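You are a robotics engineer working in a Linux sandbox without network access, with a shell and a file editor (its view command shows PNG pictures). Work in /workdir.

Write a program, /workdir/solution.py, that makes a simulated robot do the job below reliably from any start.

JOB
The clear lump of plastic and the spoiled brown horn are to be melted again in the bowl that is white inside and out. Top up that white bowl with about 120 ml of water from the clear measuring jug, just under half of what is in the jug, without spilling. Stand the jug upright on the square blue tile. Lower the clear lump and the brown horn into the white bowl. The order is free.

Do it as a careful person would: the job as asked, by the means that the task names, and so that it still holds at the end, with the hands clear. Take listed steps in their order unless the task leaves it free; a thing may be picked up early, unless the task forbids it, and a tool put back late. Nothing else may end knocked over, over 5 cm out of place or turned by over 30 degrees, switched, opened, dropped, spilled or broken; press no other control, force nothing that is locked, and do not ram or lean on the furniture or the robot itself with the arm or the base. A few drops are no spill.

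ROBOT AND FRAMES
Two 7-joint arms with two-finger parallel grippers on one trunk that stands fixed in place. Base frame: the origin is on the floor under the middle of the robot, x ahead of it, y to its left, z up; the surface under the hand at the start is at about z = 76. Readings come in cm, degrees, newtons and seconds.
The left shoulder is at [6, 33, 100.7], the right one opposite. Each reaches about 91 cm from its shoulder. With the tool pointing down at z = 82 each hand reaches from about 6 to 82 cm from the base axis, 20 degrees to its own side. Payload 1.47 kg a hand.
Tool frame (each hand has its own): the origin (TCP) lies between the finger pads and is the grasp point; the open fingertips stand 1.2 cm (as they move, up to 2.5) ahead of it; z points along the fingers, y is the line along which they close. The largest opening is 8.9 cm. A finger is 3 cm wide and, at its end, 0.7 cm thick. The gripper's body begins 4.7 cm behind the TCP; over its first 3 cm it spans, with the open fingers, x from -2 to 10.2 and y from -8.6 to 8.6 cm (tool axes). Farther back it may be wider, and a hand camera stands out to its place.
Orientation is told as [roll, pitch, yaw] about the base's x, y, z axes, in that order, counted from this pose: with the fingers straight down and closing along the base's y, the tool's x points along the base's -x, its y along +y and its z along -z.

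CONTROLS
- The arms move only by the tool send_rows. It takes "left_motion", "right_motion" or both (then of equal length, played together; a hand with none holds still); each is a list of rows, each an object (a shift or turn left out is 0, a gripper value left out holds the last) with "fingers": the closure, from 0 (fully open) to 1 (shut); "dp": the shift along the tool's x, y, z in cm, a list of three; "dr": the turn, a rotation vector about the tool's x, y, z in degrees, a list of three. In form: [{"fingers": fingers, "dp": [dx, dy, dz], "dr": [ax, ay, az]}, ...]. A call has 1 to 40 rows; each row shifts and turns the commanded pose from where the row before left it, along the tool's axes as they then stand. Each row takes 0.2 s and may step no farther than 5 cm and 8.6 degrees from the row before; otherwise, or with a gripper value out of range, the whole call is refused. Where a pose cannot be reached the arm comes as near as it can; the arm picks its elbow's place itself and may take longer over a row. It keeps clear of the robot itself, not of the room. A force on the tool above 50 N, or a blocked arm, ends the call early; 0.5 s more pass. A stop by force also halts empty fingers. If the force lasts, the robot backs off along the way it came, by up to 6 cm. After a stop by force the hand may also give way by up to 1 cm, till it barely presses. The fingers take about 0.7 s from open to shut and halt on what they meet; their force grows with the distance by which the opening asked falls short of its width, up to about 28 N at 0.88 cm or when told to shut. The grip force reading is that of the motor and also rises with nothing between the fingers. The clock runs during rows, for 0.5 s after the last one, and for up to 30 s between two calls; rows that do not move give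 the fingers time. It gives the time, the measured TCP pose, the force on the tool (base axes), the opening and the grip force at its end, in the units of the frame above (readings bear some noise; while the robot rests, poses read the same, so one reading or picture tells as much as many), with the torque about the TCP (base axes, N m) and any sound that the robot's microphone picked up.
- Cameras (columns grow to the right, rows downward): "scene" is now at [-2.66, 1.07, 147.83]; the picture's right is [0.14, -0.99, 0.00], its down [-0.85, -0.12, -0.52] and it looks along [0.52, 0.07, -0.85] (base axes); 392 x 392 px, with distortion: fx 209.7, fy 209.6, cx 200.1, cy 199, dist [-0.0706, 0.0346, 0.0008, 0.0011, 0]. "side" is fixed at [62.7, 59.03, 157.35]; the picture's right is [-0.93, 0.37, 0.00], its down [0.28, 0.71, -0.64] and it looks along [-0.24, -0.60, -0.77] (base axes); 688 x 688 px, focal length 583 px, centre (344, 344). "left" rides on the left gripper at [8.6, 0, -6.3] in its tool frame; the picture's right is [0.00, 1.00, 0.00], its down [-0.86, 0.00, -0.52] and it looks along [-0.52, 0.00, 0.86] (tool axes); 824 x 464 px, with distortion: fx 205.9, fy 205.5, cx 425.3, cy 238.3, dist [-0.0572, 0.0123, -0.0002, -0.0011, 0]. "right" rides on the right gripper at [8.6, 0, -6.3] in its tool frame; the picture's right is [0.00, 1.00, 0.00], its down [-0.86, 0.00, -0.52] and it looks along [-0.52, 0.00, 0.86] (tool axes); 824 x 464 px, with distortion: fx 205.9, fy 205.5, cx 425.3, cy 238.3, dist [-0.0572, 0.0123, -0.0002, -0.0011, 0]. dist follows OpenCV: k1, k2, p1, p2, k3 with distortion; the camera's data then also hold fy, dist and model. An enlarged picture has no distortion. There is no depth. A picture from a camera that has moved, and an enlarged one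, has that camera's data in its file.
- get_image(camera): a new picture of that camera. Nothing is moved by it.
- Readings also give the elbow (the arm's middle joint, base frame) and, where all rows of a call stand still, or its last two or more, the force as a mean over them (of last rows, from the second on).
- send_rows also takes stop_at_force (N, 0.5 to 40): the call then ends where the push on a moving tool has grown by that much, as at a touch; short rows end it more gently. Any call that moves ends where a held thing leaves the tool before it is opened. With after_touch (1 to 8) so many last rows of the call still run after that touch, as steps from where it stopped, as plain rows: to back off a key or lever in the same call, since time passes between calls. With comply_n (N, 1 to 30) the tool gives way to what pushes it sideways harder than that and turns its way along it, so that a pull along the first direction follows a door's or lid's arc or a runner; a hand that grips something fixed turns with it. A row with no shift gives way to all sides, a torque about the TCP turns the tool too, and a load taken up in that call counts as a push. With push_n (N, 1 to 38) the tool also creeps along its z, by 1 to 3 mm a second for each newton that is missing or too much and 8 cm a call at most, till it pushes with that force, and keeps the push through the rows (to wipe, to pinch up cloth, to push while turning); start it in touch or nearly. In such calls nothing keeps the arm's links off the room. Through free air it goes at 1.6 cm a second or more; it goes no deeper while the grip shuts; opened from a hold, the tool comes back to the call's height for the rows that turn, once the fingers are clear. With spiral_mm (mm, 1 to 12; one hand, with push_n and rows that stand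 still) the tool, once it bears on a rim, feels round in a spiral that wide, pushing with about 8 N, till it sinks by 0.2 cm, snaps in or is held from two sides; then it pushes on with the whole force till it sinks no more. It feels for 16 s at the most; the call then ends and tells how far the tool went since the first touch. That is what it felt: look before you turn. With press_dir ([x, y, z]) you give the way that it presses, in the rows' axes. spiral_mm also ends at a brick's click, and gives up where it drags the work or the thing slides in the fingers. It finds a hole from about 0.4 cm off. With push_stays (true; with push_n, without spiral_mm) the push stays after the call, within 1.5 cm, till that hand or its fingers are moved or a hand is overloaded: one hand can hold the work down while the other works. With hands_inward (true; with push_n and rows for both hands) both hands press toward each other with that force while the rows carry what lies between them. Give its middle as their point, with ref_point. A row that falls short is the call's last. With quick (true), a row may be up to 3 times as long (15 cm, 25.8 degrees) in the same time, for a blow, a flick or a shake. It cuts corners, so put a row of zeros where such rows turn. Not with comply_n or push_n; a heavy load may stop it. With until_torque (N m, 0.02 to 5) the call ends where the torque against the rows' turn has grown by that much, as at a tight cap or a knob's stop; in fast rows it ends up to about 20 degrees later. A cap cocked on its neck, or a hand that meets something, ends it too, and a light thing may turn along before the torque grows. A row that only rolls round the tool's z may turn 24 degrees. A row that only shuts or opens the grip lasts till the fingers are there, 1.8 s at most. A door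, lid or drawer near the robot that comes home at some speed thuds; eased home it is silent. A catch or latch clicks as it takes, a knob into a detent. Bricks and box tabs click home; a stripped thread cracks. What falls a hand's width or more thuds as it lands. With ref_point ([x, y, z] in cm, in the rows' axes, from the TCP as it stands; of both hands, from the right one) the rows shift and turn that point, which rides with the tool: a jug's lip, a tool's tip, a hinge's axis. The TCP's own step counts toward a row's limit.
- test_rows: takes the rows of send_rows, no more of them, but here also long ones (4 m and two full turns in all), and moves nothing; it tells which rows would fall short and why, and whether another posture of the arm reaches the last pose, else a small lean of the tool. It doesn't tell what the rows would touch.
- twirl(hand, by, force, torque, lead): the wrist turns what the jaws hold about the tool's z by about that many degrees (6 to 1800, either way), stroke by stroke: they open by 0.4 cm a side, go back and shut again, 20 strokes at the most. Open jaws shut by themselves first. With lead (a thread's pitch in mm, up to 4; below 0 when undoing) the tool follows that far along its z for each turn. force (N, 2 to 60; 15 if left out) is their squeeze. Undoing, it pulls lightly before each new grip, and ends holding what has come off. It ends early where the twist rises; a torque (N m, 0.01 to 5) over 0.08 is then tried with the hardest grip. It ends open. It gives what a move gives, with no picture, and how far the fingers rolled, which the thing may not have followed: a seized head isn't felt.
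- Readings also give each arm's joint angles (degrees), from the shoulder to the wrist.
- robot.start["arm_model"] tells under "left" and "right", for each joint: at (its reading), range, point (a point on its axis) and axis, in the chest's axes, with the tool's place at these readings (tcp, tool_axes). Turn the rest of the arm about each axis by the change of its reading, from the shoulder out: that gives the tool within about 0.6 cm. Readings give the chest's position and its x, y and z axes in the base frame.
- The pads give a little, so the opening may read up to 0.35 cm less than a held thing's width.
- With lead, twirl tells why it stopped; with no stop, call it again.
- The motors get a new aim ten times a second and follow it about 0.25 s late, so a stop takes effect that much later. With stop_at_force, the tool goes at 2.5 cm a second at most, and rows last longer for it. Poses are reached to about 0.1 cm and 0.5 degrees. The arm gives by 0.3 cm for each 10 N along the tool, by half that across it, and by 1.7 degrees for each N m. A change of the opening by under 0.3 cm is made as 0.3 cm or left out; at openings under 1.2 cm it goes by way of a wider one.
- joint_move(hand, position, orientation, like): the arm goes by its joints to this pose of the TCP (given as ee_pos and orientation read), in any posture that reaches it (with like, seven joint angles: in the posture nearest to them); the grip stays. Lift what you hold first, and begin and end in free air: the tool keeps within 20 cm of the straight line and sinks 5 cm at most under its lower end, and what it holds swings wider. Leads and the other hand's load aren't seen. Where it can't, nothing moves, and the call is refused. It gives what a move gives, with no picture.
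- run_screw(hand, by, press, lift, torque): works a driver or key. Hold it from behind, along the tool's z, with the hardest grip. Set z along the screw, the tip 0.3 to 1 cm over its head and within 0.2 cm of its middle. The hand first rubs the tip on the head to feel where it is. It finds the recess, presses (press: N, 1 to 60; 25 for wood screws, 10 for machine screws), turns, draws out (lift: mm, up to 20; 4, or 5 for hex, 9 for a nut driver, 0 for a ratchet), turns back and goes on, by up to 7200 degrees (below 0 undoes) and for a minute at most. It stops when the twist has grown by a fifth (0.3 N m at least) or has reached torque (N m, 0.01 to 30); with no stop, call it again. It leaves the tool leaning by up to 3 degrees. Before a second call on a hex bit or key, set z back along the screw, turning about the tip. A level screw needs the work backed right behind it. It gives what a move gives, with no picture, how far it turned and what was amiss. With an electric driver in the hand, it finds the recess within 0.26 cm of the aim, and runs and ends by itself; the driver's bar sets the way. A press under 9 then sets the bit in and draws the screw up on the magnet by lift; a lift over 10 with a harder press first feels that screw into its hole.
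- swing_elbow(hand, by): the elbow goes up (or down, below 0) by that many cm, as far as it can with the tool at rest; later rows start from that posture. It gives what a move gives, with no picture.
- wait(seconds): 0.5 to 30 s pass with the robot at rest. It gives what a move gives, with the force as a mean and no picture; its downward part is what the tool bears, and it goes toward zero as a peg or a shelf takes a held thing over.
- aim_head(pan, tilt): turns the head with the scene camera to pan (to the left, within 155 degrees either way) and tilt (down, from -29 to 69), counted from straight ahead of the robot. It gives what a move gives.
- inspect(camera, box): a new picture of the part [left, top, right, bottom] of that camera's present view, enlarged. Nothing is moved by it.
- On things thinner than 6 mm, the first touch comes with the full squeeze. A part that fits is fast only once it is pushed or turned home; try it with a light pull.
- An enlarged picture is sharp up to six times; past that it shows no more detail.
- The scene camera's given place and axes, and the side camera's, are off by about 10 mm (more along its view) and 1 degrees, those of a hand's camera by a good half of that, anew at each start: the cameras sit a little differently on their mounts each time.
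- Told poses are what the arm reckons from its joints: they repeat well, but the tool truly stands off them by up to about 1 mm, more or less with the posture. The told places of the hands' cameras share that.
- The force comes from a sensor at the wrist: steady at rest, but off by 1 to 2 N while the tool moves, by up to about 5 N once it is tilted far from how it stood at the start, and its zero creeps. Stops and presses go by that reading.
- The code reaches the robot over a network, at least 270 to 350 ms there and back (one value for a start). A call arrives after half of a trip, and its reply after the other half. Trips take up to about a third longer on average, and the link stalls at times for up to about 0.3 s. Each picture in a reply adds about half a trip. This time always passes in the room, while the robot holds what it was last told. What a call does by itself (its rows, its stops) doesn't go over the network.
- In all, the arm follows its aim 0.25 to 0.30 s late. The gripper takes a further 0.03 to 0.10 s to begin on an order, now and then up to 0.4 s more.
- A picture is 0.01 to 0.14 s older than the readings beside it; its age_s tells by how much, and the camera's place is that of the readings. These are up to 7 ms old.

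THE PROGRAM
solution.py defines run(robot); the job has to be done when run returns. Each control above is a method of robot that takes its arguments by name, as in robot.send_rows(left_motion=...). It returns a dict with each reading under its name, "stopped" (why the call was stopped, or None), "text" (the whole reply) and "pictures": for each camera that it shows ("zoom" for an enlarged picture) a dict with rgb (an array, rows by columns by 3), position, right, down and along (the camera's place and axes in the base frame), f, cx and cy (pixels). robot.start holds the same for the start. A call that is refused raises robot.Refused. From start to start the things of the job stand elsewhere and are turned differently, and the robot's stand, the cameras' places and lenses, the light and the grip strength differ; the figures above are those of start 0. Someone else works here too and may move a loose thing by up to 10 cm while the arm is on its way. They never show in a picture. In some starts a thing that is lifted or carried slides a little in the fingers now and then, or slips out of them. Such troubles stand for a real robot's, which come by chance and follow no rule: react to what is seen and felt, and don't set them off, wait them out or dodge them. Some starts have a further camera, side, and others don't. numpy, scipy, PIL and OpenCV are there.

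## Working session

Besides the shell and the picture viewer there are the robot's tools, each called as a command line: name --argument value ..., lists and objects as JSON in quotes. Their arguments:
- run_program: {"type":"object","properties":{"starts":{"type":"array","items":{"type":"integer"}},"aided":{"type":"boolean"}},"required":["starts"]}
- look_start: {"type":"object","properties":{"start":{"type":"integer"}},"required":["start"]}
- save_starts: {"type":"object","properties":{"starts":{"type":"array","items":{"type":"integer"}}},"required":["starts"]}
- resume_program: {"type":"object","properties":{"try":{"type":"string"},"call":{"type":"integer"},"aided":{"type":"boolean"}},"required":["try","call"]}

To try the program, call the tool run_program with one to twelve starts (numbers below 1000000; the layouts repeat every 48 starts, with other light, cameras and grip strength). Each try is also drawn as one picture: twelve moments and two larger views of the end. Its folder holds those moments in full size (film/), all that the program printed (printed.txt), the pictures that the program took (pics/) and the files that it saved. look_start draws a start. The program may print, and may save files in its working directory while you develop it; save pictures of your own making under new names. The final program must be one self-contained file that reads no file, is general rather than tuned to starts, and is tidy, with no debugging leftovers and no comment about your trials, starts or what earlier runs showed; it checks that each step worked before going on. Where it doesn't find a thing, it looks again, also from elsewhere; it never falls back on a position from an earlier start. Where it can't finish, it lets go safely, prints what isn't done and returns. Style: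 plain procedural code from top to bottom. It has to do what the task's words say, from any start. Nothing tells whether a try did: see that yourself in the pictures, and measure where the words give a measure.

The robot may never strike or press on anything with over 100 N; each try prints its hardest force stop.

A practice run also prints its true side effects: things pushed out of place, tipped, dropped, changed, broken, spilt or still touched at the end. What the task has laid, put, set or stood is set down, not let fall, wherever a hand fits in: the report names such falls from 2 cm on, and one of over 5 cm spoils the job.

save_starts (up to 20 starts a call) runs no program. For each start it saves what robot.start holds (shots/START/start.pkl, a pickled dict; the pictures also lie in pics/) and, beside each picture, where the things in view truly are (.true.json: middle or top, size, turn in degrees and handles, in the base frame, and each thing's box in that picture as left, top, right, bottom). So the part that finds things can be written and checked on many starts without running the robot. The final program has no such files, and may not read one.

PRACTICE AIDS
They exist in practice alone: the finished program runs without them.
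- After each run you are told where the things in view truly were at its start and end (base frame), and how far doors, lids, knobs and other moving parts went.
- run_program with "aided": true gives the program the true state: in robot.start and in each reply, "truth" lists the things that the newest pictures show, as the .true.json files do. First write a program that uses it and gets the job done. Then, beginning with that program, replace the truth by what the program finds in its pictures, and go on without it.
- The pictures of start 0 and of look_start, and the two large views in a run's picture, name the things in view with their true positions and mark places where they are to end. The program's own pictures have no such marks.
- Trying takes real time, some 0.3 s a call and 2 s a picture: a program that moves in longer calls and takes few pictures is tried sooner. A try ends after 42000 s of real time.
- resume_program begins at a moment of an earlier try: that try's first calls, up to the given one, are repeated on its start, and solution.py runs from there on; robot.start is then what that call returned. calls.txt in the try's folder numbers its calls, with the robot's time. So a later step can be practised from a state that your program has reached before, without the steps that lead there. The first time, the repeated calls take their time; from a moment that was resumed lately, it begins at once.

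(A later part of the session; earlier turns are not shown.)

```bash
cd /workdir && sed -n 400,800p dev/main.py
```

```text
def with_edges(pictures, place, size):
    """The pictures with their edges, smoothed to a size in cm near a place.

    An edge is a complex number: its direction doubled, its strength set against the edges round it.
    """
    results = []
    for picture in pictures:
        blur = max(size * picture['f'] / np.linalg.norm(place - picture['position']), 0.8)
        image = cv2.GaussianBlur(np.log(picture['rgb'].astype(np.float32) + 12.0), (0, 0), blur)
        field = ((cv2.Sobel(image, -1, 0, 1) - 1j * cv2.Sobel(image, -1, 1, 0)) ** 2).sum(-1)
        field = ndimage.gaussian_filter(field, blur)
        strength = np.abs(field)
        usual = cv2.GaussianBlur(strength, (0, 0), 4.0 * blur) + 0.5 * strength + 2.0 * np.median(strength) + 1e-9
        results.append(dict(picture, edges=field / usual))
    return results


def sample(image, pixels):
    """The image's values at pixel coordinates, and which of these lie inside it."""
    inside = ((pixels > 2) & (pixels < np.array(image.shape[1::-1]) - 2)).all(-1)
    rows, columns = (np.where(inside, pixels[..., i] - 0.5, 0.0) for i in (1, 0))
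    return ndimage.map_coordinates(image, [rows, columns], order=1) * inside, inside


def outline_fit(pictures, curves):
    """How well edges run along curves, given as arrays [..., points, 3]: about 1 at best, 0 by chance."""
    total, count = 0.0, 0.0
    for picture, curve in itertools.product(pictures, curves):
        pixels = project(picture, curve)
        along = np.diff(pixels[..., 0] + 1j * pixels[..., 1], axis=-1)
        edges, inside = sample(picture['edges'], 0.5 * (pixels[..., 1:, :] + pixels[..., :-1, :]))
        total = total + (edges * np.exp(-2j * np.angle(along))).real.sum(-1)
        count = count + inside.sum(-1)
    return total / np.maximum(count, sum(curve.shape[-2] - 1 for curve in curves))


def placed(curves, trials):
    """Curves of a thing's own frame, put at each trial's x, y, z and heading."""
    axes = turn('z', trials[..., 3])
    return [trials[..., None, :3] + curve @ np.swapaxes(axes, -1, -2) for curve in curves]


def climb(score, start, steps):
    """The numbers near the start with the best score, and that score; the score rates an array of trials."""
    moves = np.array(list(itertools.product(*[(0.0, -step, step) if step else (0.0,) for step in steps])))
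    best = np.array(start, float)
    for size in (1.0, 0.5, 0.25):
        for _ in range(12):
            values = score(best + size * moves)
            best = best + size * moves[values.argmax()]
            if values.argmax() == 0:
                break
    return best, values.max()


def peaks(places, scores, least, spacing):
    """The places with the best scores, none nearer to a better one than the spacing."""
    places, scores, found = places.reshape(-1, 3), scores.ravel().copy(), []
    while scores.max() > least and len(found) < 4:
        found.append(places[scores.argmax()])
        scores[np.linalg.norm(places - found[-1], axis=1) < spacing] = -np.inf
    return found


# ---------------------------------------------------------------- finding the bowls and the tile

def find_bowls(pictures, near, half):
    """The middles of the bowls that are white inside, and of the others; the clearest first."""
    rough, fine = (with_edges(pictures, near, size) for size in (0.25, 0.1))
    rim, inner, outer = (ring(BOWL_RADIUS + beyond, BOWL_RIM - MAT) for beyond in (-0.15, -0.6, 0.7))
    shades = [np.log(cv2.GaussianBlur(picture['rgb'][..., 0], (0, 0), 1.5) + 10.0) for picture in pictures]

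    def score(edges, places):
        places, contrast, count = places[..., None, :], 0.0, 0.0
        for picture, shade in zip(pictures, shades):
            (light, seen), (dark, also) = (sample(shade, project(picture, places + curve)) for curve in (inner, outer))
            contrast, count = contrast + (np.tanh(2.0 * (light - dark)) * seen * also).sum(-1), count + seen.sum(-1)
        return 0.5 * (outline_fit(edges, [places + rim]) + contrast / np.maximum(count, len(rim)))

    white, others, places = [], [], grid(at_height(near, MAT), half, 0.6)
    for place in peaks(places, score(rough, places), 0.36, 12.0):
        middle, _ = climb(lambda trials: score(fine, trials), place, (0.3, 0.3, 0.0))
        lining = [sample(chroma(picture['rgb'])[..., 1], project(picture, middle + ring(5.5, BOWL_RIM - MAT)))
                  for picture in pictures]
        yellow = np.median(np.concatenate([values[inside] for values, inside in lining]))
        (white if abs(yellow) < 0.3 else others).append(middle)
    return white, others


def tints(picture, near, half, z, scale):
    """A plan view with how much redder and yellower than the wood each place is."""
    view = plan_view(picture, near, half, z, scale)
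    red, yellow = np.moveaxis(cv2.GaussianBlur(chroma(view['rgb']), (0, 0), 1.0) - WOOD, -1, 0)
    return dict(view, red=red, yellow=yellow)


def find_tile(pictures, near, half):
    """The middle of the blue tile's top, or None."""
    views = [tints(picture, near, np.add(half, 8.0), TILE_TOP, 2) for picture in pictures]
    blue = np.any([view['seen'] & (view['red'] < -0.22) & (view['yellow'] < -0.36) for view in views], axis=0)
    share = ndimage.uniform_filter(blue.astype(float), 27, mode='constant')
    if share.max() < 0.3:
        return None
    start = views[0]['points'].reshape(-1, 3)[share.argmax()]
    side = np.linspace([TILE_SIDE / 2, -7.0, 0.0], [TILE_SIDE / 2, 7.0, 0.0], 11)
    sides = [side @ turn('z', angle) for angle in (0.0, 90.0, 180.0, 270.0)]
    trials = np.array([(*place, angle) for place in grid(start, 4.5, 0.5).reshape(-1, 3) for angle in range(0, 90, 3)])
    rough, fine = (with_edges(pictures, start, size) for size in (0.25, 0.1))
    best = trials[outline_fit(rough, placed(sides, trials)).argmax()]
    best, fit = climb(lambda near_by: outline_fit(fine, placed(sides, near_by)), best, (0.2, 0.2, 0.0, 1.5))
    return best[:3] if fit > 0.35 else None


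# ---------------------------------------------------------------- finding the lump and the horn

def patches(view, mask):
    """The mask's patches that lie wholly in view, each with its places, its half thickness at them and its area."""
    labels, _ = ndimage.label(ndimage.binary_fill_holes(ndimage.binary_opening(mask, iterations=view['scale'] // 4)))
    border = ~ndimage.binary_erosion(view['seen'], iterations=2)
    depth = ndimage.distance_transform_edt(labels > 0) / view['scale']
    for label, count in enumerate(np.bincount(labels.ravel())):
        if label and count > 5 * view['scale'] ** 2:
            patch = labels == label
            if (patch & border).sum() < view['scale']:
                yield patch, view['points'][patch], depth[patch], count / view['scale'] ** 2


def horn_shapes(picture, near, half):
    """For each brown patch of the horn's size: the middle of its thick end, and where its tip shows."""
    view = tints(picture, near, np.add(half, 8.0), TABLE + 1.0, 8)
    red, yellow = view['red'], view['yellow']
    dark = view['rgb'][..., 0] < 0.6 * np.median(picture['rgb'][..., 0])
    brown = view['seen'] & (red > -0.02) & (red < 0.5) & ((red + yellow > 0.2) | (dark & (red > 0.03)))
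    shapes = []
    for patch, places, depth, area in patches(view, brown):
        if 1.0 < depth.max() < 2.3 and 6.0 < area < 36.0 and np.percentile(yellow[patch], 80) > 0.18:
            middle = places[depth > depth.max() - 0.12].mean(0)
            shapes.append((middle, places[np.linalg.norm(places - middle, axis=1).argmax()]))
    return shapes


def lump_shapes(picture, near, half):
    """For each patch of the lump's size that dulls the colour under it: its middle and one of its ends."""
    view = plan_view(picture, near, np.add(half, 8.0), TABLE + 0.6, 4)
    rgb = cv2.GaussianBlur(view['rgb'], (0, 0), 1.0)
    ground = cv2.medianBlur(rgb, 61)
    usual = chroma(ground)
    colourful = (usual ** 2).sum(-1)
    pale = 1.0 - (chroma(rgb) * usual).sum(-1) / np.maximum(colourful, 0.01)
    lit = (rgb.sum(-1) > 0.7 * ground.sum(-1)) & (ground.max(-1) > 0.25 * np.median(picture['rgb'][..., 0]) + 20.0)
    shapes = []
    for patch, places, depth, area in patches(view, view['seen'] & (pale > 0.16) & lit & (colourful > 0.04)):
        middle = places.mean(0)
        spread, directions = np.linalg.eigh(np.cov((places - middle).T))
        if 0.9 < depth.max() < 2.8 and 10.0 < area < 48.0 and spread[2] < 9.0 and np.percentile(pale[patch], 30) < 0.6:
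            shapes.append((middle, middle + 4.5 * directions[:, 2]))
    return shapes


def shapes_of(world, name, pictures, near, half):
    """The shapes of the lump or the horn in the pictures, but for those where other things are known to be."""
    finder = lump_shapes if name == 'lump' else horn_shapes
    taken = [(world['bowl'], BOWL_RADIUS), (world['jug'][0], JUG_RIM + 1.0)]
    if name == 'lump':
        taken += [(place, BOWL_RADIUS + 1.0) for place in world['other bowls'] + [world['tile']]]
    return [shape for picture in pictures for shape in finder(picture, near, half)
            if all(apart(shape[0], place) > radius for place, radius in taken)]


def likely_shapes(world, name, pictures):
    """One shape for each place in the workplace where the thing seems to be; those seen most often first."""
    shapes, likely = shapes_of(world, name, pictures, *WORKPLACE), []
    for shape in sorted(shapes, key=lambda one: -sum(apart(one[0], other[0]) < 2.5 for other in shapes)):
        if all(apart(shape[0], other[0]) > 4.0 for other in likely):
            likely.append(shape)
    return likely


def shape_near(rig, world, hand, name, place, radius):
    """The thing's shape nearest to a place in a new picture, or None."""
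    picture = look(rig, hand, at_height(place, TABLE + 2.0), radius)
    return min(shapes_of(world, name, [picture], place, radius), key=lambda shape: apart(shape[0], place), default=None)


def locate(rig, world, name):
    """Finds the lump or the horn from right above it; searches the workplace if it isn't where it was."""
    for shift in (None, (0.0, 0.0), (8.0, -8.0), (-4.0, 10.0)):
        if shift is None:
            guesses = [world[name]] if world[name] else []
        else:
            guesses = likely_shapes(world, name, survey(rig, shift))
        for shape in guesses[:3]:
            for _ in range(3):
                place = shape[0]
                put_camera(rig, 'left', at_height(place, TABLE + 32.0))
                shape = shape_near(rig, world, 'left', name, place, 18.0)
                if shape is None:
                    break
                if apart(shape[0], place) < 3.0:
                    world[name] = shape
                    return
    world[name] = None
    raise Trouble(f'the {name} is nowhere to be seen')


def seen_in_bowl(rig, world, name):
    """Whether the thing is in the white bowl: the horn shows brown there, the clear lump must show nowhere round it."""
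    put_camera(rig, 'left', at_height(world['bowl'], TABLE + 32.0))
    picture = look(rig, 'left', at_height(world['bowl'], BOWL_RIM), 14.0)
    if name == 'lump':
        beside = [shape for shape in shapes_of(world, name, [picture], world['bowl'], 14.0)
                  if apart(shape[0], world['bowl']) < 14.0]
        return not beside and set_opening(rig, 'left', 0.0) < PINCHED['lump'][0]
    view = tints(picture, world['bowl'], BOWL_RADIUS, BOWL_RIM, 4)
    inside = np.linalg.norm((view['points'] - world['bowl'])[..., :2], axis=-1) < BOWL_RADIUS - 0.8
    return (inside & (view['red'] > -0.04)).sum() / view['scale'] ** 2 > 2.0


# ---------------------------------------------------------------- finding the jug and reading its level

def water_radius(level):
    return 4.83 + 0.06 * level


def volume_at(level):
    return np.pi / 0.18 * (water_radius(level) ** 3 - water_radius(JUG_FLOOR) ** 3)


def tube_outlines(line, across, deep, eye):
    """The two outlines that an eye sees of an oval tube round a line in the jug's middle plane."""
    along = np.gradient(line, axis=0)
    normal = np.cross(along, [0.0, 1.0, 0.0])
    halves = np.stack([np.outer(across * np.ones(len(line)), [0.0, 1.0, 0.0]),
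                       normal * (deep / np.linalg.norm(normal, axis=1))[:, None]], 1)
    outlines = []
    for side in (-1.0, 1.0):
        points = line
        for _ in range(6):
            parts = np.einsum('nij,nj->ni', halves, side * np.cross(along, points - eye))
            points = line + np.einsum('ni,nij->nj', parts / np.linalg.norm(parts, axis=1)[:, None], halves)
        outlines.append(points)
    return outlines


def jug_curves(eye):
    """What an eye, given in the jug's frame, sees of it: rim and spout, foot, scale, handle and wall."""
    bulge = 1.18 * np.exp(-(np.linspace(-180.0, 180.0, 73) / 16.5) ** 2)
    curves = [ring(JUG_RIM + bulge, JUG_HEIGHT, 72), ring(JUG_FOOT, 0.65)]
    curves += [ring(water_radius(z) + 0.27, z, 3, -112.0, -95.0) for z in (6.63, 9.48, 12.13)]
    handle = ([(6.1 + 0.4 * k, 0.0, 13.35) for k in range(5)]
              + [(8.3, 0.0, 13.3), (8.9, 0.0, 13.0), (9.3, 0.0, 12.6), (9.55, 0.0, 12.1)]
              + [(9.6 - 0.028 * k, 0.0, 11.5 - 0.75 * k) for k in range(11)])
    curves += tube_outlines(np.array(handle), 1.1, 0.5, eye)
    if np.hypot(eye[0], eye[1]) > 9.0:
        heights = np.linspace(1.0, 13.5, 13)
        curves += tube_outlines(np.outer(heights, UP), 5.07 + 0.057 * heights, 5.07 + 0.057 * heights, eye)
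    return curves


def jug_fit(pictures, trials):
    """How well the pictures show the standing jug at each of some trials (x, y, z, heading) close to the first."""
    foot, axes = trials[0, :3], turn('z', trials[0, 3])
    return np.mean([outline_fit([picture], placed(jug_curves((picture['position'] - foot) @ axes), trials))
                    for picture in pictures], axis=0)


def spot_jug(pictures, near, half, step):
    """Roughly where the jug's foot is, going by its round outlines, or None."""
    rings = [ring(JUG_RIM, JUG_HEIGHT), ring(JUG_FOOT, 0.65), ring(water_radius(3.7), 3.7)]
    places = grid(near, half, step)
    scores = outline_fit(with_edges(pictures, near, 0.2), [places[..., None, :] + curve for curve in rings])
    return (peaks(places, scores, 0.25, 5.0) + [None])[0]


def fit_jug(pictures, foot, handles):
    """The standing jug's foot and the heading of its handle, from a rough foot and some headings; or None."""
    rough, fine = (with_edges(pictures, foot + 7.0 * UP, size) for size in (0.22, 0.08))
    best = max(([*foot, handle] for handle in handles), key=lambda trial: jug_fit(rough, np.array([trial]))[0])
    lift = 0.15 if len(pictures) > 1 else 0.0
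    best, _ = climb(lambda trials: jug_fit(rough, trials), best, (0.2, 0.2, lift, 2.5))
    best, fit = climb(lambda trials: jug_fit(fine, trials), best, (0.1, 0.1, lift, 1.0))
    return (best[:3], best[3]) if fit > 0.36 else None


def read_water(pictures, jug, lowest, highest):
    """The volume in the jug, from the far edge of the water in slanting pictures; None if that isn't clear."""
    levels, scores = np.arange(lowest, highest, 0.02), []
    for picture in with_edges(pictures, jug[0] + 3.0 * UP, 0.05):
        if apart(picture['position'], jug[0]) > 10.0:
            foot = climb(lambda trials: jug_fit([picture], trials), [*jug[0], jug[1]], (0.05, 0.05, 0.05, 0.0))[0][:3]
            away = heading(foot - picture['position'])
            edges = np.array([ring(water_radius(z), z, 40, away - 70.0, away + 70.0) for z in levels])
            scores.append(outline_fit([picture], [foot + edges]))
    if not scores:
        return None
    score = np.mean(scores, axis=0)
    best = score.argmax()
    return volume_at(levels[best]) if score[best] > 0.35 and 0 < best < len(levels) - 1 else None


def study_jug(rig, world):
    """Finds how the jug stands and how much it holds, from above and from either side; looks again if need be."""
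    levels = (3.0, 5.0) if world['filled'] is None else (1.6, 4.6)
    jug = None
    for attempt, (sideways, beyond) in enumerate(((18.0, 6.0), (15.0, -10.0), (21.0, 0.0), (13.0, 12.0))):
        foot = world['jug'][0]
        out, pictures = outward('left', foot), []
        for side in (-sideways, 0.0, sideways):
            put_camera(rig, 'left', at_height(foot + side * toward(out + 90.0) + beyond * toward(out), TABLE + 37.0), out)
            pictures.append(look(rig, 'left', foot + 9.0 * UP, 14.0))
        spot = spot_jug(pictures, foot, 11.0, 0.4)
        jug = None if spot is None else fit_jug(pictures, spot, range(0, 360, 5))
        if jug is None:
            spot = spot_jug(survey(rig, (4.0 * attempt, 0.0)), *WORKPLACE, 0.6)
            world['jug'] = world['jug'] if spot is None else (spot, 0.0)
            continue
        world['jug'], world['water'] = jug, read_water(pictures, jug, *levels)
        tile = find_tile(pictures, jug[0], 4.0) if apart(jug[0], world['tile']) < 8.0 else None
        world['tile'] = world['tile'] if tile is None else tile
        if world['water'] is not None:
            return
    require(jug is not None, "the jug can't be made out")


# ---------------------------------------------------------------- keeping clear of things

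def obstacles(world, *but):
    """What stands on the table, but for the named things, as upright cylinders: middle, radius and top."""
    foot, handle = world['jug']
    top = foot[2] + JUG_HEIGHT
    things = [('jug', foot + along * toward(handle), radius, top) for along, radius in ((0.0, 6.0), (-5.0, 2.2), (8.0, 2.3))]
    things += [('bowl', world['bowl'], BOWL_RADIUS, BOWL_RIM)]
    things += [('other bowl', place, BOWL_RADIUS, BOWL_RIM) for place in world['other bowls']]
    for name, radius, top in (('horn', 1.8, TABLE + HORN_HEIGHT), ('lump', 2.2, TABLE + 1.3)):
        if name not in world['done'] and world[name]:
            middle, end = world[name]
            things += [(name, middle + part * (end - middle), radius, top) for part in (0.0, 0.5, -0.5 * (name == 'lump'))]
    return [thing[1:] for thing in things if thing[0] not in but]


def hand_points(opening):
    """Points on the fingers, their links, the gripper's body, the camera and the wrist, in the tool frame."""
    links = 5.2 + 0.42 * opening
    slabs = [(-1.5, 1.5, opening / 2 + 0.7, FINGERTIP), (-1.5, 1.5, opening / 2 + 1.8, -1.0), (-2.1, 2.1, links, -4.0),
             (-2.1, 11.0, 4.0, -5.5), (-5.5, 11.0, 5.5, -8.5), (-6.0, 6.0, 6.0, -15.0), (-6.0, 6.0, 6.0, -WRIST_LENGTH)]
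    return np.array([(x, y, z) for back, front, wide, z in slabs
                     for x in np.linspace(back, front, 6) for y in np.linspace(-wide, wide, 7)])


def least_height(place, offsets, things, margin=1.0):
    """How high the TCP has to be over a place for points at these offsets from it to clear the things."""
    least = -np.inf
    for middle, radius, top in things:
        over = np.linalg.norm((place + offsets - middle)[:, :2], axis=1) < radius + margin
        least = max([least, *(top + 0.8 - offsets[over, 2])])
    return least


def fitting_poses(hand, options, opening, things):
    """Of (cost, pose) options, the poses that the arm reaches and the hand has room for; the cheapest first."""
    points, ranked = hand_points(opening), []
    for cost, (place, axes) in options:
        if stretch(hand, [(place + 9.0 * UP, axes)]) < WRIST_REACH:
            tight, roomy = (least_height(place, points @ axes.T, things, margin) <= place[2] for margin in (1.0, 3.0))
            if tight:
                ranked.append((cost + 2.0 * (not roomy), len(ranked), (place, axes)))
    return [pose for _, _, pose in sorted(ranked)]


def low_route(rig, world, hand, name, goal):
    """Poses that carry a small thing to the goal no higher than what is on the way demands."""
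    start = pose_of(rig, hand)
    line = [start] + route(rig, hand, goal, count=14)
    across = toward(heading(goal[0] - start[0]) + 90.0)
    things = obstacles(world, name) + [(world['bowl'], BOWL_RADIUS + 3.0, BOWL_RIM)]
    shunned = [(place, BOWL_RADIUS + 2.0, BOWL_RIM + 8.0) for place in world['other bowls']]
    points, load = hand_points(opening_of(rig, hand)), np.vstack([ring(radius, -4.5, 12) for radius in (2.0, 4.2)])
    options = []
    for bend in (0.0, -5.0, 5.0, -10.0, 10.0):
        curve = [(place + bend * np.sin(np.pi * k / (len(line) - 1)) * across, axes) for k, (place, axes) in enumerate(line)]
        heights = [max(least_height(place, np.vstack([points @ axes.T, load]), things), TABLE + 6.0) for place, axes in curve]
        heights = ndimage.maximum_filter1d(heights, 3)
        way = [(at_height(place, z), axes) for (place, axes), z in zip(curve, heights)]
        cost = (heights.sum() + 0.6 * abs(bend) + 10.0 * sum(least_height(place, load, shunned) > 0.0 for place, _ in way)
                + 100.0 * max(stretch(hand, way) - WRIST_REACH, 0.0)
                + 10.0 * max(min(start[0][0], goal[0][0]) - min(place[0] for place, _ in way), 0.0))
        options.append((cost, len(options), way))
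    return min(options)[2] + [goal]


# ---------------------------------------------------------------- the lump and the horn

def pinch_poses(world, hand, name):
    """Poses in which the hand can pinch the thing across its length, the best first."""
    middle, end = world[name]
    standing = name == 'horn' and apart(middle, end) < 4.4
    ground = TILE_TOP if apart(middle, world['tile']) < TILE_SIDE / 2 + 1.0 else MAT
    options = []
    for skew, flip, lean in itertools.product(range(-90, 90, 10), (0.0, 180.0), (0.0, 12.0, -12.0, 22.0, -22.0, 32.0, 42.0)):
        if standing or abs(skew) <= 20:
            axes = tool_axes(heading(end - middle) + skew + flip, lean)
```

```bash
cd /workdir && sed -n 800,1200p dev/main.py; cat dev/dbg2.py
```

```text
            axes = tool_axes(heading(end - middle) + skew + flip, lean)
            tips = FINGERTIP * np.cos(np.radians(lean)) + 1.5 * abs(np.sin(np.radians(lean)))
            pose = (at_height(middle - 1.2 * axes[:, 2], ground + tips + (0.4 if standing else -0.1)), axes)
            options.append((0.1 * abs(lean) + abs(skew) * (0.01 if standing else 0.05)
                            + 0.02 * max(abs(winding(hand, pose)) - 90.0, 0.0), pose))
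    return fitting_poses(hand, options, PINCH_OPENING, obstacles(world, name))


def release_poses(world, name):
    """Poses with the fingertips on the bowl's floor, the lump's left and the horn's right of the middle."""
    options = []
    for skew, lean in itertools.product(range(-120, 121, 30), range(0, 40, 5)):
        side = outward('left', world['bowl']) + skew
        axes = tool_axes(side, lean)
        spot = world['bowl'] + (1.6 if name == 'lump' else -1.6) * toward(side + 90.0)
        options.append((0.1 * lean + 0.02 * abs(skew), (at_height(spot - 1.6 * axes[:, 2], BOWL_FLOOR + 2.0), axes)))
    return fitting_poses('left', options, 4.5, obstacles(world, name, 'bowl'))


def is_pinched(rig, hand, name):
    return PINCHED[name][0] < opening_of(rig, hand) < PINCHED[name][1]


def pinch(rig, world, hand, name, poses):
    """Takes hold of the thing where it lies; tells whether the fingers got it."""
    middle = world[name][0]
    set_opening(rig, hand, PINCH_OPENING)
    chosen = go_over(rig, hand, poses[:8])
    require(chosen is not None, f"the arm can't get over the {name}")
    place, axes = poses[chosen]
    if not move(rig, hand, [(place + 9.0 * UP, axes)], 3.0):
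        return False
    shape = shape_near(rig, world, hand, name, middle, 14.0)
    if shape is None or apart(shape[0], middle) > 1.2:
        world[name] = shape or world[name]
        return False
    if lower_to_touch(rig, hand, place[2]) > place[2] + 0.8:
        return False
    set_opening(rig, hand, 0.0)
    if not is_pinched(rig, hand, name):
        set_opening(rig, hand, PINCH_OPENING)
        return False
    rig['held'] = (hand, name)
    return True


def carry(rig, world, hand, name, goal):
    """Carries the pinched thing to a pose; tells whether it is still in the fingers."""
    arrived = move(rig, hand, low_route(rig, world, hand, name, goal), 3.5)
    world[name] = (pose_of(rig, hand)[0],) * 2
    if not arrived:
        rest(rig, 1.5)
    if opening_of(rig, hand) < PINCHED[name][0]:
        rig['held'] = None
        return False
    require(arrived, f"the {name} couldn't be carried all the way")
    return True


def set_down(rig, hand, lowest):
    """Lowers the small thing in the hand till it rests, and lets go of it."""
    lower_to_touch(rig, hand, lowest)
    set_opening(rig, hand, max(opening_of(rig, hand) + 1.3, 3.0))
    rig['held'] = None
    rise(rig, hand)


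def lower_into_bowl(rig, world, name):
    """Carries the pinched thing over the bowl, makes sure of the bowl's place, and sets the thing down in it."""
    for _ in range(3):
        poses = release_poses(world, name)
        require(poses, 'the hand has no room at the bowl')
        place, axes = poses[0]
        if not carry(rig, world, 'left', name, (at_height(place, BOWL_RIM + 5.5), axes)):
            return
        white, _ = find_bowls([look(rig, 'left', at_height(world['bowl'], BOWL_RIM), 15.0)], world['bowl'], 11.0)
        require(white, "the white bowl isn't under the hand")
        shifted, world['bowl'] = apart(white[0], world['bowl']), white[0]
        if shifted < 1.0:
            shift_height(rig, 'left', BOWL_RIM + 2.5, 1.5)
            set_down(rig, 'left', place[2])
            return
    raise Trouble("the white bowl doesn't stay in its place")


def bring_nearer(rig, world, name):
    """Sets what the right hand holds down on a free spot that both hands reach."""
    things = obstacles(world, name) + [(world['tile'], 10.0, TILE_TOP)]
    spots = grid(np.array([41.0, -9.0, TABLE]), (8.0, 10.0), 2.0).reshape(-1, 3)
    spot = max(spots, key=lambda place: min(apart(place, middle) - radius - 0.6 * (top - TABLE) for middle, radius, top in things))
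    options = [(0.01 * abs(skew), (at_height(spot, TABLE + FINGERTIP), tool_axes(outward('right', spot) + skew)))
               for skew in range(-150, 151, 30)]
    poses = fitting_poses('right', options, PINCH_OPENING, obstacles(world, name))
    require(poses, 'no spot is free between the hands')
    if carry(rig, world, 'right', name, (poses[0][0] + 4.0 * UP, poses[0][1])):
        set_down(rig, 'right', poses[0][0][2])


def put_in_bowl(rig, world, name):
    """Lowers the lump or the horn into the white bowl; starts afresh if it is missed, moved or lost."""
    for _ in range(7):
        locate(rig, world, name)
        left, right = (pinch_poses(world, hand, name) for hand in ('left', 'right'))
        if left:
            require(release_poses(world, name), 'the hand has no room at the bowl')
            if pinch(rig, world, 'left', name, left):
                lower_into_bowl(rig, world, name)
                if apart(world[name][0], world['bowl']) < BOWL_RADIUS + 2.0 and seen_in_bowl(rig, world, name):
                    world['done'].add(name)
                    return
        else:
            far = apart(world[name][0], SHOULDER['left']) > 62.0
            require(right and far, f'the hand has no room round the {name}')
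            park(rig, 'left')
            if pinch(rig, world, 'right', name, right):
                bring_nearer(rig, world, name)
            park(rig, 'right')
    raise Trouble(f'the {name} got away too often')


# ---------------------------------------------------------------- the jug

def jug_grip(lean):
    """The tool's pose in the jug's frame: astride the wall, leaning toward the handle."""
    return JUG_HOLD + 0.012 * lean * UP, turn('x', -JUG_FLARE) @ tool_axes(0.0, -lean)


def holding(grip, foot, handle, tilt=0.0):
    """The tool's pose that puts the jug's foot at a place, with the handle at a heading and the jug tilted."""
    axes = turn('z', handle) @ turn('y', -tilt)
    return foot + axes @ grip[0], axes @ grip[1]


def held_jug(grip, pose):
    """The place of the jug's foot and the heading of its handle for a pose of the tool."""
    axes = pose[1] @ grip[1].T
    return pose[0] - axes @ grip[0], heading(axes[:, 1]) - 90.0


def pouring(grip, bowl, handle, tilt):
    """The tool's pose with the jug's lip low over the bowl and its wall clear of the rim."""
    axes = turn('z', handle) @ turn('y', -tilt)
    hang = (axes @ (JUG_LIP - [-JUG_FOOT, 0.0, 0.0]))[2]
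    lowest = np.interp(tilt, [40.0, 55.0], [CARRY, BOWL_RIM + 0.4])
    lip = at_height(bowl + 2.0 * toward(handle), max(BOWL_RIM + 4.0, lowest + hang))
    return holding(grip, lip - axes @ JUG_LIP, handle, tilt)


def tipping(grip, bowl, handle):
    """Poses from upright beside the bowl to a tilt at which nothing runs out yet."""
    early = [drawn_in('left', pouring(grip, bowl, handle, tilt)) for tilt in (0.0, 15.0, 30.0, 42.0)]
    return early + [pouring(grip, bowl, handle, DRY_TILTS[0])]


def carrying(grip, start, wound, goal):
    """Poses on a straight line for the upright jug, from one pose of the tool to another."""
    (foot, handle), (goal_foot, goal_handle) = held_jug(grip, start), held_jug(grip, goal)
    total = turn_needed('left', start, wound, goal)
    total += wrap(goal_handle - handle - total)
    return [holding(grip, foot + part * (goal_foot - foot), handle + part * total)
            for part in np.linspace(0.0, 1.0, int(abs(total) / 30.0) + 2)[1:]]


def room_round(places, things):
    return min([apart(place, middle) - radius for place in places for middle, radius, top in things if top > TABLE + 3.0]
               + [20.0])


def pour_headings(world, grip):
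    """Headings of the handle from which the jug can be poured, the best first."""
    bowl, options = world['bowl'], []
    for skew in range(-140, 141, 10):
        handle = outward('left', bowl) + skew
        reach = stretch('left', [pouring(grip, bowl, handle, tilt) for tilt in (DRY_TILTS[0], 60.0, 76.0)])
        room = room_round([bowl + distance * toward(handle) for distance in (10.0, 16.0)], obstacles(world, 'jug', 'bowl'))
        if reach < WRIST_REACH + 0.7 and room > JUG_RIM + 1.5:
            options.append((max(reach, 62.0) + 0.02 * abs(skew - 120) - 0.2 * min(room, 11.0), handle))
    return [handle for _, handle in sorted(options)]


def stand_headings(world, grip, spot, present):
    """Headings of the handle with which the jug can be stood on a spot, the best first."""
    things, options = obstacles(world, 'jug'), []
    for skew in range(-140, 141, 10):
        handle = outward('left', spot) + skew
        reach = stretch('left', [holding(grip, at_height(spot, CARRY), handle)])
        room = min(room_round([spot], things) - JUG_RIM, room_round([spot + 9.5 * toward(handle)], things) - 2.5)
        if reach < WRIST_REACH + 0.7 and room > 0.8:
            options.append((max(reach, 62.0) + 0.01 * abs(wrap(handle - present)), handle))
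    return [handle for _, handle in sorted(options)]


def take_jug(rig, world):
    """Grips the jug by its rim and lifts it; tells whether that worked."""
    foot, handle = world['jug']
    grips = [grip for grip in map(jug_grip, (0.0, 15.0, 25.0, 35.0))
             if pour_headings(world, grip) and stand_headings(world, grip, world['tile'], handle)]
    require(grips, 'there is no room to pour from the jug and to stand it on the tile')
    set_opening(rig, 'left', JUG_OPENING)
    chosen = go_over(rig, 'left', [holding(grip, foot, handle) for grip in grips])
    require(chosen is not None, "the arm can't get over the jug")
    grip = grips[chosen]
    if not move(rig, 'left', [holding(grip, foot + 5.5 * UP, handle)], 2.0):
        return False
    seen = fit_jug([look(rig, 'left', foot + 11.0 * UP, 11.0)], foot, [handle])
    if seen is None or apart(seen[0], foot) > 0.8 or abs(wrap(seen[1] - handle)) > 8.0:
        return False
    if not move(rig, 'left', [holding(grip, foot, handle)], 0.5, stop_at_force=5.0):
        return False
    if not 0.25 < set_opening(rig, 'left', 0.0) < 1.4:
        set_opening(rig, 'left', JUG_OPENING)
        return False
    rig['held'], rig['grip'] = ('left', 'jug'), grip
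    carry_jug(rig, [holding(grip, at_height(foot, CARRY), handle)], 1.2)
    return True


def carry_jug(rig, poses, step=2.5, swing=6.0):
    require(move(rig, 'left', poses, step, swing), "the jug couldn't be moved as planned")
    require(opening_of(rig, 'left') > 0.15, 'the jug has left the fingers')


def jug_route(rig, plans):
    """The first of some plans (a heading, a pose to carry the jug to, poses to follow) that the arm can do."""
    for swing in (0.0, 12.0, -24.0):
        if swing:
            rig['reading'] = rig['robot'].swing_elbow(hand='left', by=swing)
        for handle, goal, rest_of_it in plans:
            way = carrying(rig['grip'], pose_of(rig, 'left'), wound_now(rig, 'left'), goal)
            if reachable(rig, 'left', way + rest_of_it):
                return handle, way
    raise Trouble("the arm can't take the jug there")


def bring_to_bowl(rig, world):
    """Carries the jug to the bowl's side and makes sure of the bowl's place; gives the heading of the handle."""
    grip = rig['grip']
    for _ in range(3):
        bowl, plans = world['bowl'], []
        for handle in pour_headings(world, grip)[:6]:
            poses = tipping(grip, bowl, handle) + [pouring(grip, bowl, handle, tilt) for tilt in (60.0, 76.0)]
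            plans.append((handle, poses[0], poses[1:]))
        handle, way = jug_route(rig, plans)
        carry_jug(rig, way)
        white, _ = find_bowls([look(rig, 'left', at_height(bowl, BOWL_RIM), 18.0)], bowl, 11.0)
        require(white, "the white bowl isn't by the jug")
        if apart(white[0], bowl) < 1.0:
            return handle
        world['bowl'] = white[0]
    raise Trouble("the white bowl doesn't stay in its place")


def weigh_jug(rig, world, handle, tilts):
    """The jug's weight in ml, with the sensor's offset in it, as a mean over several tilts."""
    loads = []
    for tilt in tilts:
        carry_jug(rig, [pouring(rig['grip'], world['bowl'], handle, tilt)], 1.0, 2.0)
        rest(rig, 1.0)
        loads.append(-rig['reading']['left_mean force'][2])
    return ML_PER_NEWTON * np.mean(loads)


def pour(rig, world, extra_tilt):
    """Tilts the jug till it keeps only what should stay in it, and further if its weight shows that it has sagged."""
    grip, handle = rig['grip'], bring_to_bowl(rig, world)
    keep = world['filled'] - POUR_ML
    tilt = np.interp(keep, *JUG_KEEPS.T) + extra_tilt
    poses = tipping(grip, world['bowl'], handle)
    carry_jug(rig, poses[1:], 1.5, 3.0)
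    before = weigh_jug(rig, world, handle, DRY_TILTS)
    for _ in range(3):
        carry_jug(rig, [pouring(grip, world['bowl'], handle, angle) for angle in (DRY_TILTS[-1], 60.0, tilt)], 1.0, 0.4)
        rest(rig, 5.5)
        short = world['water'] - keep - (before - weigh_jug(rig, world, handle, DRY_TILTS[::-1]))
        if short < 28.0 or tilt >= 80.0:
            break
        tilt = min(tilt + min(short - 12.0, 80.0) / ML_PER_DEGREE, 80.0)
    world['water'] = keep + short
    carry_jug(rig, poses[-2::-1], 1.5, 4.0)


def bring_over(rig, world, spot):
    """Carries the upright jug over a spot; gives the heading of its handle there."""
    grip = rig['grip']
    present = held_jug(grip, pose_of(rig, 'left'))[1]
    handle, way = jug_route(rig, [(handle, holding(grip, at_height(spot, CARRY), handle), [holding(grip, spot, handle)])
                                  for handle in stand_headings(world, grip, spot, present)[:6]])
    carry_jug(rig, way)
    return handle


def stand_jug(rig, world, ground):
    """Lowers the upright jug till it stands, and lets go of it."""
    foot, handle = held_jug(rig['grip'], pose_of(rig, 'left'))
    z = holding(rig['grip'], at_height(foot, ground), handle)[0][2]
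    shift_height(rig, 'left', z + 3.0, 1.5)
    lower_to_touch(rig, 'left', z - 1.0, 5.0)
    set_opening(rig, 'left', JUG_OPENING)
    rig['held'], world['jug'] = None, (at_height(foot, ground), handle)
    shift_height(rig, 'left', z + 8.0, 2.0)


def stand_on_tile(rig, world):
    for _ in range(3):
        tile = world['tile']
        bring_over(rig, world, tile)
        seen = find_tile([look(rig, 'left', tile, 20.0)], tile, 11.0)
        if seen is None or apart(seen, tile) < 1.0:
            break
        world['tile'] = seen
    stand_jug(rig, world, TILE_TOP)


def pour_and_stand(rig, world):
    """Pours and stands the jug on the tile; checks its level and its place, and makes up for what falls short."""
    for attempt in range(6):
        weighed = world['water']
        study_jug(rig, world)
        world['water'] = weighed if world['water'] is None else world['water']
        require(world['water'] is not None, "the level in the jug can't be read")
        if world['pours'] == 0:
            world['filled'] = world['water']
        world['done'] -= {'water', 'jug'}
        if world['filled'] - world['water'] > POUR_ML - 15.0:
            world['done'].add('water')
        if apart(world['jug'][0], world['tile']) < 2.0:
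            world['done'].add('jug')
        if {'water', 'jug'} <= world['done'] or attempt == 5:
            break
        if take_jug(rig, world):
            if 'water' not in world['done']:
                world['pours'] += 1
                pour(rig, world, min(0.6 * (world['pours'] - 1), 1.2))
            stand_on_tile(rig, world)


# ---------------------------------------------------------------- the job

def take_stock(rig, world):
    """Surveys the workplace, calibrates the hands' cameras on it, and finds the things of the job."""
    pictures = survey(rig)
    rig['mount'] = mount_errors(pictures)
    rig['gain'] = {hand: colour_gain([one for one in pictures if one['hand'] == hand]) for hand in ('left', 'right')}
    pictures = [calibrated(rig, picture['hand'], picture) for picture in pictures]
    for shift in (None, (8.0, -8.0), (-4.0, 10.0)):
        if shift is not None:
            pictures = survey(rig, shift)
        white, others = find_bowls(pictures, *WORKPLACE)
        tile, jug = find_tile(pictures, *WORKPLACE), spot_jug(pictures, *WORKPLACE, 0.6)
        if white and tile is not None and jug is not None:
            world.update({'bowl': white[0], 'other bowls': others + white[1:], 'tile': tile, 'jug': (jug, 0.0)})
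            for name in ('lump', 'horn'):
                world[name] = (likely_shapes(world, name, pictures) + [None])[0]
            study_jug(rig, world)
            return
    raise Trouble("the white bowl, the tile and the jug can't all be found")


def let_go(rig, world):
    """Puts down whatever is held: the jug upright where it came from, a small thing beneath the hand."""
    if rig['held'] is None:
        return
    hand, name = rig['held']
    if name != 'jug':
        world[name] = (pose_of(rig, hand)[0],) * 2
        set_down(rig, hand, TABLE + FINGERTIP)
        return
    foot, handle = held_jug(rig['grip'], pose_of(rig, hand))
    move(rig, hand, [drawn_in(hand, holding(rig['grip'], at_height(foot, CARRY), handle))], 1.5, 4.0)
    try:
        bring_over(rig, world, world['jug'][0])
    except (Trouble, rig['robot'].Refused) as trouble:
        print(f"The jug can't go back to its place: {trouble}.")
    stand_jug(rig, world, world['jug'][0][2])


def run(robot):
    rig = {'robot': robot, 'reading': robot.start, 'held': None, 'grip': None,
           'mount': {hand: np.zeros(6) for hand in SHOULDER}, 'gain': {hand: np.ones(3) for hand in SHOULDER}}
    world = {'done': set(), 'filled': None, 'water': None, 'pours': 0}
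    try:
        take_stock(rig, world)
        for step in ('lump', 'horn', 'jug') * 3:
            try:
                if step != 'jug' and step not in world['done']:
                    put_in_bowl(rig, world, step)
                elif step == 'jug' and not {'water', 'jug'} <= world['done']:
                    pour_and_stand(rig, world)
            except (Trouble, robot.Refused) as trouble:
                print(f'Leaving the {step} for now: {trouble}.')
                let_go(rig, world)
                park(rig, 'right')
        park(rig, 'left')
    except (Trouble, robot.Refused) as trouble:
        print(f'Giving up: {trouble}.')
    undone = [text for step, text in STEPS.items() if step not in world['done']]
    print('Not done: ' + '; '.join(undone) + '.' if undone else
          f"Done, with {world['filled'] - world['water']:.0f} ml poured by the level in the jug.")


# ================= development hooks =================
import json as _json, sys as _sys
_LOG, _TRUTH, _G = [], {}, globals()
_NAMES = {'jug': 'measuring jug', 'bowl': 'white bowl', 'tile': 'ceramic tile', 'horn': 'painted horn', 'lump': 'plastic lump'}
_full = open('full.txt', 'w')
def _fmt(a):
    return ' '.join('%.2f' % x if isinstance(x, (float, np.floating)) else str(np.round(x, 1).tolist()).replace(' ', '') if isinstance(x, np.ndarray) else str(x) for x in a)
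def note(*a): print(_fmt(a)); detail(*a)
def detail(*a): _full.write(_fmt(a) + '\n'); _full.flush()
def _caller(n=2): return _sys._getframe(n).f_code.co_name
def _true(name):
    t = _TRUTH.get(_NAMES[name])
    if t is None: return None
    c = np.array(t['centre'], float)
    return at_height(c - 1.55 * toward(t['yaw']), c[2] - 7.25) if name == 'jug' else c
def _err(name, p):
    t = _true(name); return '-' if t is None or p is None else '%.1f' % apart(t, p)
def _wrap(f):
    old = _G[f.__name__[1:]]
    _G[f.__name__[1:]] = lambda *a, **k: f(old, *a, **k)
    return None
class _Spy:
    def __init__(s, r): s._r = r; s.n = 0
    def __getattr__(s, k):
        v = getattr(s._r, k)
        if k in ('start', 'Refused'): return v
        def call(**kw):
            s.n += 1
            try: reply = v(**kw)
            except s._r.Refused as e: note('REFUSED', k, str(e)[:120]); raise
            if k == 'inspect':
                s.truth = {t['name']: {a: b for a, b in t.items() if a != 'box'} for t in reply.get('truth', []) if 'centre' in t and t['name'] in _NAMES.values()}
                _TRUTH.update(s.truth)
            if k == 'test_rows' and 'would fall short' in reply['text']: detail('  test', _caller(3), reply['text'][:200])
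            if k in ('swing_elbow', 'joint_move'): note(k, kw.get('by'), np.array(reply['left_joint angles']))
            return reply
        return call
@_wrap
def _look(old, rig, hand, middle, radius):
    pic = old(rig, hand, middle, radius); p, R = pose_of(rig, hand)
    _LOG.append(dict(hand=hand, tag=_caller(3).replace('<listcomp>', 'survey'), truth=rig['robot'].truth, p=p.tolist(), R=R.tolist(), middle=np.asarray(middle).tolist(),
                     mount=rig['mount'][hand].tolist(), gain=rig['gain'][hand].tolist(), call=rig['robot'].n))
    _json.dump(_LOG, open('log.json', 'w')); detail('  look', len(_LOG), _LOG[-1]['tag'], 'call', rig['robot'].n)
    return pic
@_wrap
def _move(old, rig, hand, poses, *a, **k):
    ok = old(rig, hand, poses, *a, **k); r = rig['reading']; who = _caller(3)
    detail('  move', rig['robot'].n, who, hand[0], ok, np.array(r[hand + '_ee_pos']), np.round(r[hand + '_joint angles']).astype(int), 'w', r[hand + '_gripper_width'])
    if not ok and not (r['stopped'] and 'as was asked' in r['stopped']):
        note('SHORT', rig['robot'].n, who, hand, (r['stopped'] or '')[:80], np.array(r[hand + '_ee_pos']), poses[-1][0], np.round(r[hand + '_joint angles']).astype(int))
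    return ok
@_wrap
def _take_stock(old, rig, world):
    old(rig, world)
    detail('stock', *[n + ' ' + _err(n, world[n] and world[n][0]) for n in ('horn', 'lump')], 'bowl', _err('bowl', world['bowl']), 'tile', _err('tile', world['tile']), len(world['other bowls']), rig['mount']['left'], rig['mount']['right'])
@_wrap
def _study_jug(old, rig, world):
    n = len(_LOG); old(rig, world); t = _TRUTH.get('measuring jug')
    note('jug: err', _err('jug', world['jug'][0]), t and round(wrap(world['jug'][1] - t['yaw']), 1), 'water', world['water'], 'off tile', apart(world['jug'][0], world['tile']), 'pics', len(_LOG) - n)
@_wrap
def _pinch(old, rig, world, hand, name, poses):
    m = world[name][0]; ok = old(rig, world, hand, name, poses); p, R = pose_of(rig, hand)
    note('pinch', name, hand[0], ok, 'at', m[:2], 'err', _err(name, m), 'z', p[2], 'lean', round(np.degrees(np.arccos(min(-R[2, 2], 1)))), 'w', opening_of(rig, hand))
    return ok
@_wrap
def _lower_to_touch(old, rig, hand, z, *a):
    got = old(rig, hand, z, *a)
    if _caller(3) != 'pinch': note('  touch', _caller(3), got - z, 'w', opening_of(rig, hand))
    return got
@_wrap
def _seen_in_bowl(old, rig, world, name):
    ok = old(rig, world, name)
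    if not ok: note('NOT SEEN in bowl', name, _err(name, world['bowl']))
    return ok
@_wrap
def _weigh_jug(old, rig, *a):
    w = old(rig, *a); note('  weigh', w); return w
@_wrap
def _fit_jug(old, pictures, foot, handles):
    r = old(pictures, foot, handles)
    if len(pictures) == 1: detail('jug check', r and apart(r[0], foot), r and wrap(r[1] - handles[0]))
    if r is None: note('NO jug fit', len(pictures))
    return r
@_wrap
def _find_bowls(old, pictures, near, half):
    r = old(pictures, near, half)
    if len(pictures) == 1: (detail if r[0] and apart(r[0][0], near) < 1 else note)('bowl check', [round(apart(b, near), 2) for b in r[0]], [_err('bowl', b) for b in r[0]])
    return r
@_wrap
def _find_tile(old, pictures, near, half):
    r = old(pictures, near, half)
    if len(pictures) == 1: (detail if r is not None and apart(r, near) < 1 else note)('tile check', r is not None and apart(r, near), _err('tile', r))
    return r
@_wrap
def _run(old, robot):
    spy = _Spy(robot); old(spy); note('calls', spy.n, 'pics', len(_LOG))
_hooked = run
def run(robot): _hooked(robot)
```

run_program --starts '[0,9]' --aided true

```text
start 0: the program ran to its end; ended at 296 s after 146 calls; force stops 0; side effects: none; picture: runs/011_start0/film.png
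truly, at the start (base frame, cm): measuring jug middle [35.9, 27.2, 83.2], turned 47.0 degrees; white bowl middle [68.3, 18.8, 79.3], turned -58.0 degrees; ceramic tile top [40.0, -23.0, 76.7], turned -95.0 degrees; plastic lump middle [41.5, 5.0, 76.5]; painted horn middle [39.8, -11.7, 79.2], turned -91.0 degrees; ceramic tile middle [40.0, -23.0, 76.3], turned -90.0 degrees; green bowl middle [65.7, -2.0, 79.3], turned -90.0 degrees
truly, at the end (base frame, cm): measuring jug middle [41.5, -22.4, 83.9], turned 25.0 degrees; white bowl middle [68.3, 18.8, 79.3], turned -58.0 degrees; ceramic tile top [40.0, -23.0, 76.7], turned -95.0 degrees; plastic lump middle [67.9, 20.4, 78.1]; painted horn middle [69.5, 15.4, 80.2], turned -142.0 degrees; checked tea towel middle [65.3, 48.3, 77.1], its own corners [[53.9, 56.7, 76.3], [53.7, 55.7, 76.9], [53.1, 55.1, 77.5], [55.0, 57.0, 77.8]], 26% lying open; thermometer button middle [54.0, -48.4, 77.6], slid to -0.0 (shut 0.0, open 0.2); slotted spoon middle [68.8, 63.5, 77.2], turned 5.0 degrees; probe thermometer middle [54.0, -57.0, 76.8], turned -90.0 degrees; heat gun switch middle [61.5, -60.0, 82.2], slid to 0.0 (shut 0.0, open 1.0)
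truly, parts that move: thermometer button slides from 0 (shut) to 2 (open) mm: -0 at the start, -0 to -0 on the way, -0 at the end; heat gun switch slides from 0 (shut) to 10 (open) mm: 0 at the start, 0 to 0 on the way, 0 at the end
jug: err 0.2 1.20 water 254.37 off tile 49.25 pics 3
pinch lump l True at [41.5,4.9] err 0.1 z 78.65 lean 0 w 0.71
  touch set_down 0.77 w 0.39
pinch horn l True at [39.6,-11.7] err 0.2 z 79.03 lean 0 w 3.24
  touch set_down 1.51 w 3.20
jug: err 0.2 1.20 water 254.37 off tile 49.22 pics 3
  weigh 433.75
  weigh 323.34
  touch stand_jug 1.10 w 0.60
jug: err 0.2 0.90 water 151.73 off tile 0.18 pics 3
  weigh 324.62
  weigh 296.82
  touch stand_jug 1.43 w 0.55
jug: err 0.2 0.90 water 136.22 off tile 0.16 pics 3
Done, with 118 ml poured by the level in the jug.
calls 146 pics 31

start 9: the program ran to its end; ended at 239 s after 113 calls; force stops 0; side effects: none; picture: runs/011_start9/film.png
truly, at the start (base frame, cm): measuring jug middle [27.2, 33.8, 83.2], turned -29.0 degrees; white bowl middle [59.0, 15.9, 79.3], turned 27.0 degrees; ceramic tile top [35.0, -28.0, 76.7], turned -95.0 degrees; plastic lump middle [36.5, 0.0, 76.5]; painted horn middle [22.2, -16.1, 79.2], turned 166.0 degrees; checked tea towel middle [60.3, 43.3, 77.1], its own corners [[48.9, 51.7, 76.3], [48.7, 50.7, 76.9], [48.1, 50.1, 77.5], [50.0, 52.0, 77.8]], 26% lying open; ceramic tile middle [35.0, -28.0, 76.3], turned -90.0 degrees; green bowl middle [60.7, -7.0, 79.3], turned -90.0 degrees
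truly, at the end (base frame, cm): measuring jug middle [36.5, -27.3, 83.9], turned 32.0 degrees; white bowl middle [59.0, 15.9, 79.3], turned 27.0 degrees; ceramic tile top [35.0, -28.0, 76.7], turned -95.0 degrees; plastic lump middle [58.8, 17.2, 77.9]; painted horn middle [59.6, 12.1, 80.0], turned -137.0 degrees; checked tea towel middle [60.3, 43.3, 77.1], its own corners [[48.9, 51.7, 76.3], [48.7, 50.7, 76.9], [48.1, 50.1, 77.5], [50.0, 52.0, 77.8]], 26% lying open; slotted spoon middle [63.8, 58.5, 77.2], turned 5.0 degrees; thermometer button middle [49.0, -53.4, 77.6], slid to -0.0 (shut 0.0, open 0.2); probe thermometer middle [49.0, -62.0, 76.8], turned -90.0 degrees; heat gun switch middle [56.5, -65.0, 82.2], slid to 0.0 (shut 0.0, open 1.0); spoon middle [56.5, 65.5, 76.9], turned -9.0 degrees; heat gun middle [56.5, -66.2, 78.9], turned 90.0 degrees; pellet jar lid middle [82.0, 38.5, 84.2], turned -90.0 degrees; weighing cup middle [78.5, 49.0, 78.5], turned -90.0 degrees
truly, parts that move: thermometer button slides from 0 (shut) to 2 (open) mm: -0 at the start, -0 to -0 on the way, -0 at the end; heat gun switch slides from 0 (shut) to 10 (open) mm: 0 at the start, 0 to 0 on the way, 0 at the end
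jug: err 0.2 0.20 water 254.37 off tile 63.14 pics 3
pinch lump l True at [36.5,-0.0] err 0.0 z 78.67 lean 0 w 0.67
  touch set_down 0.60 w 0.36
pinch horn l True at [22.3,-15.8] err 0.3 z 79.18 lean 0 w 3.19
  touch set_down 1.71 w 3.16
jug: err 0.2 -0.20 water 254.37 off tile 63.16 pics 3
  weigh 434.78
  weigh 346.55
  weigh 312.12
  touch stand_jug 1.73 w 0.56
jug: err 0.2 0.80 water 105.43 off tile 0.34 pics 3
Done, with 149 ml poured by the level in the jug.
calls 113 pics 25
```

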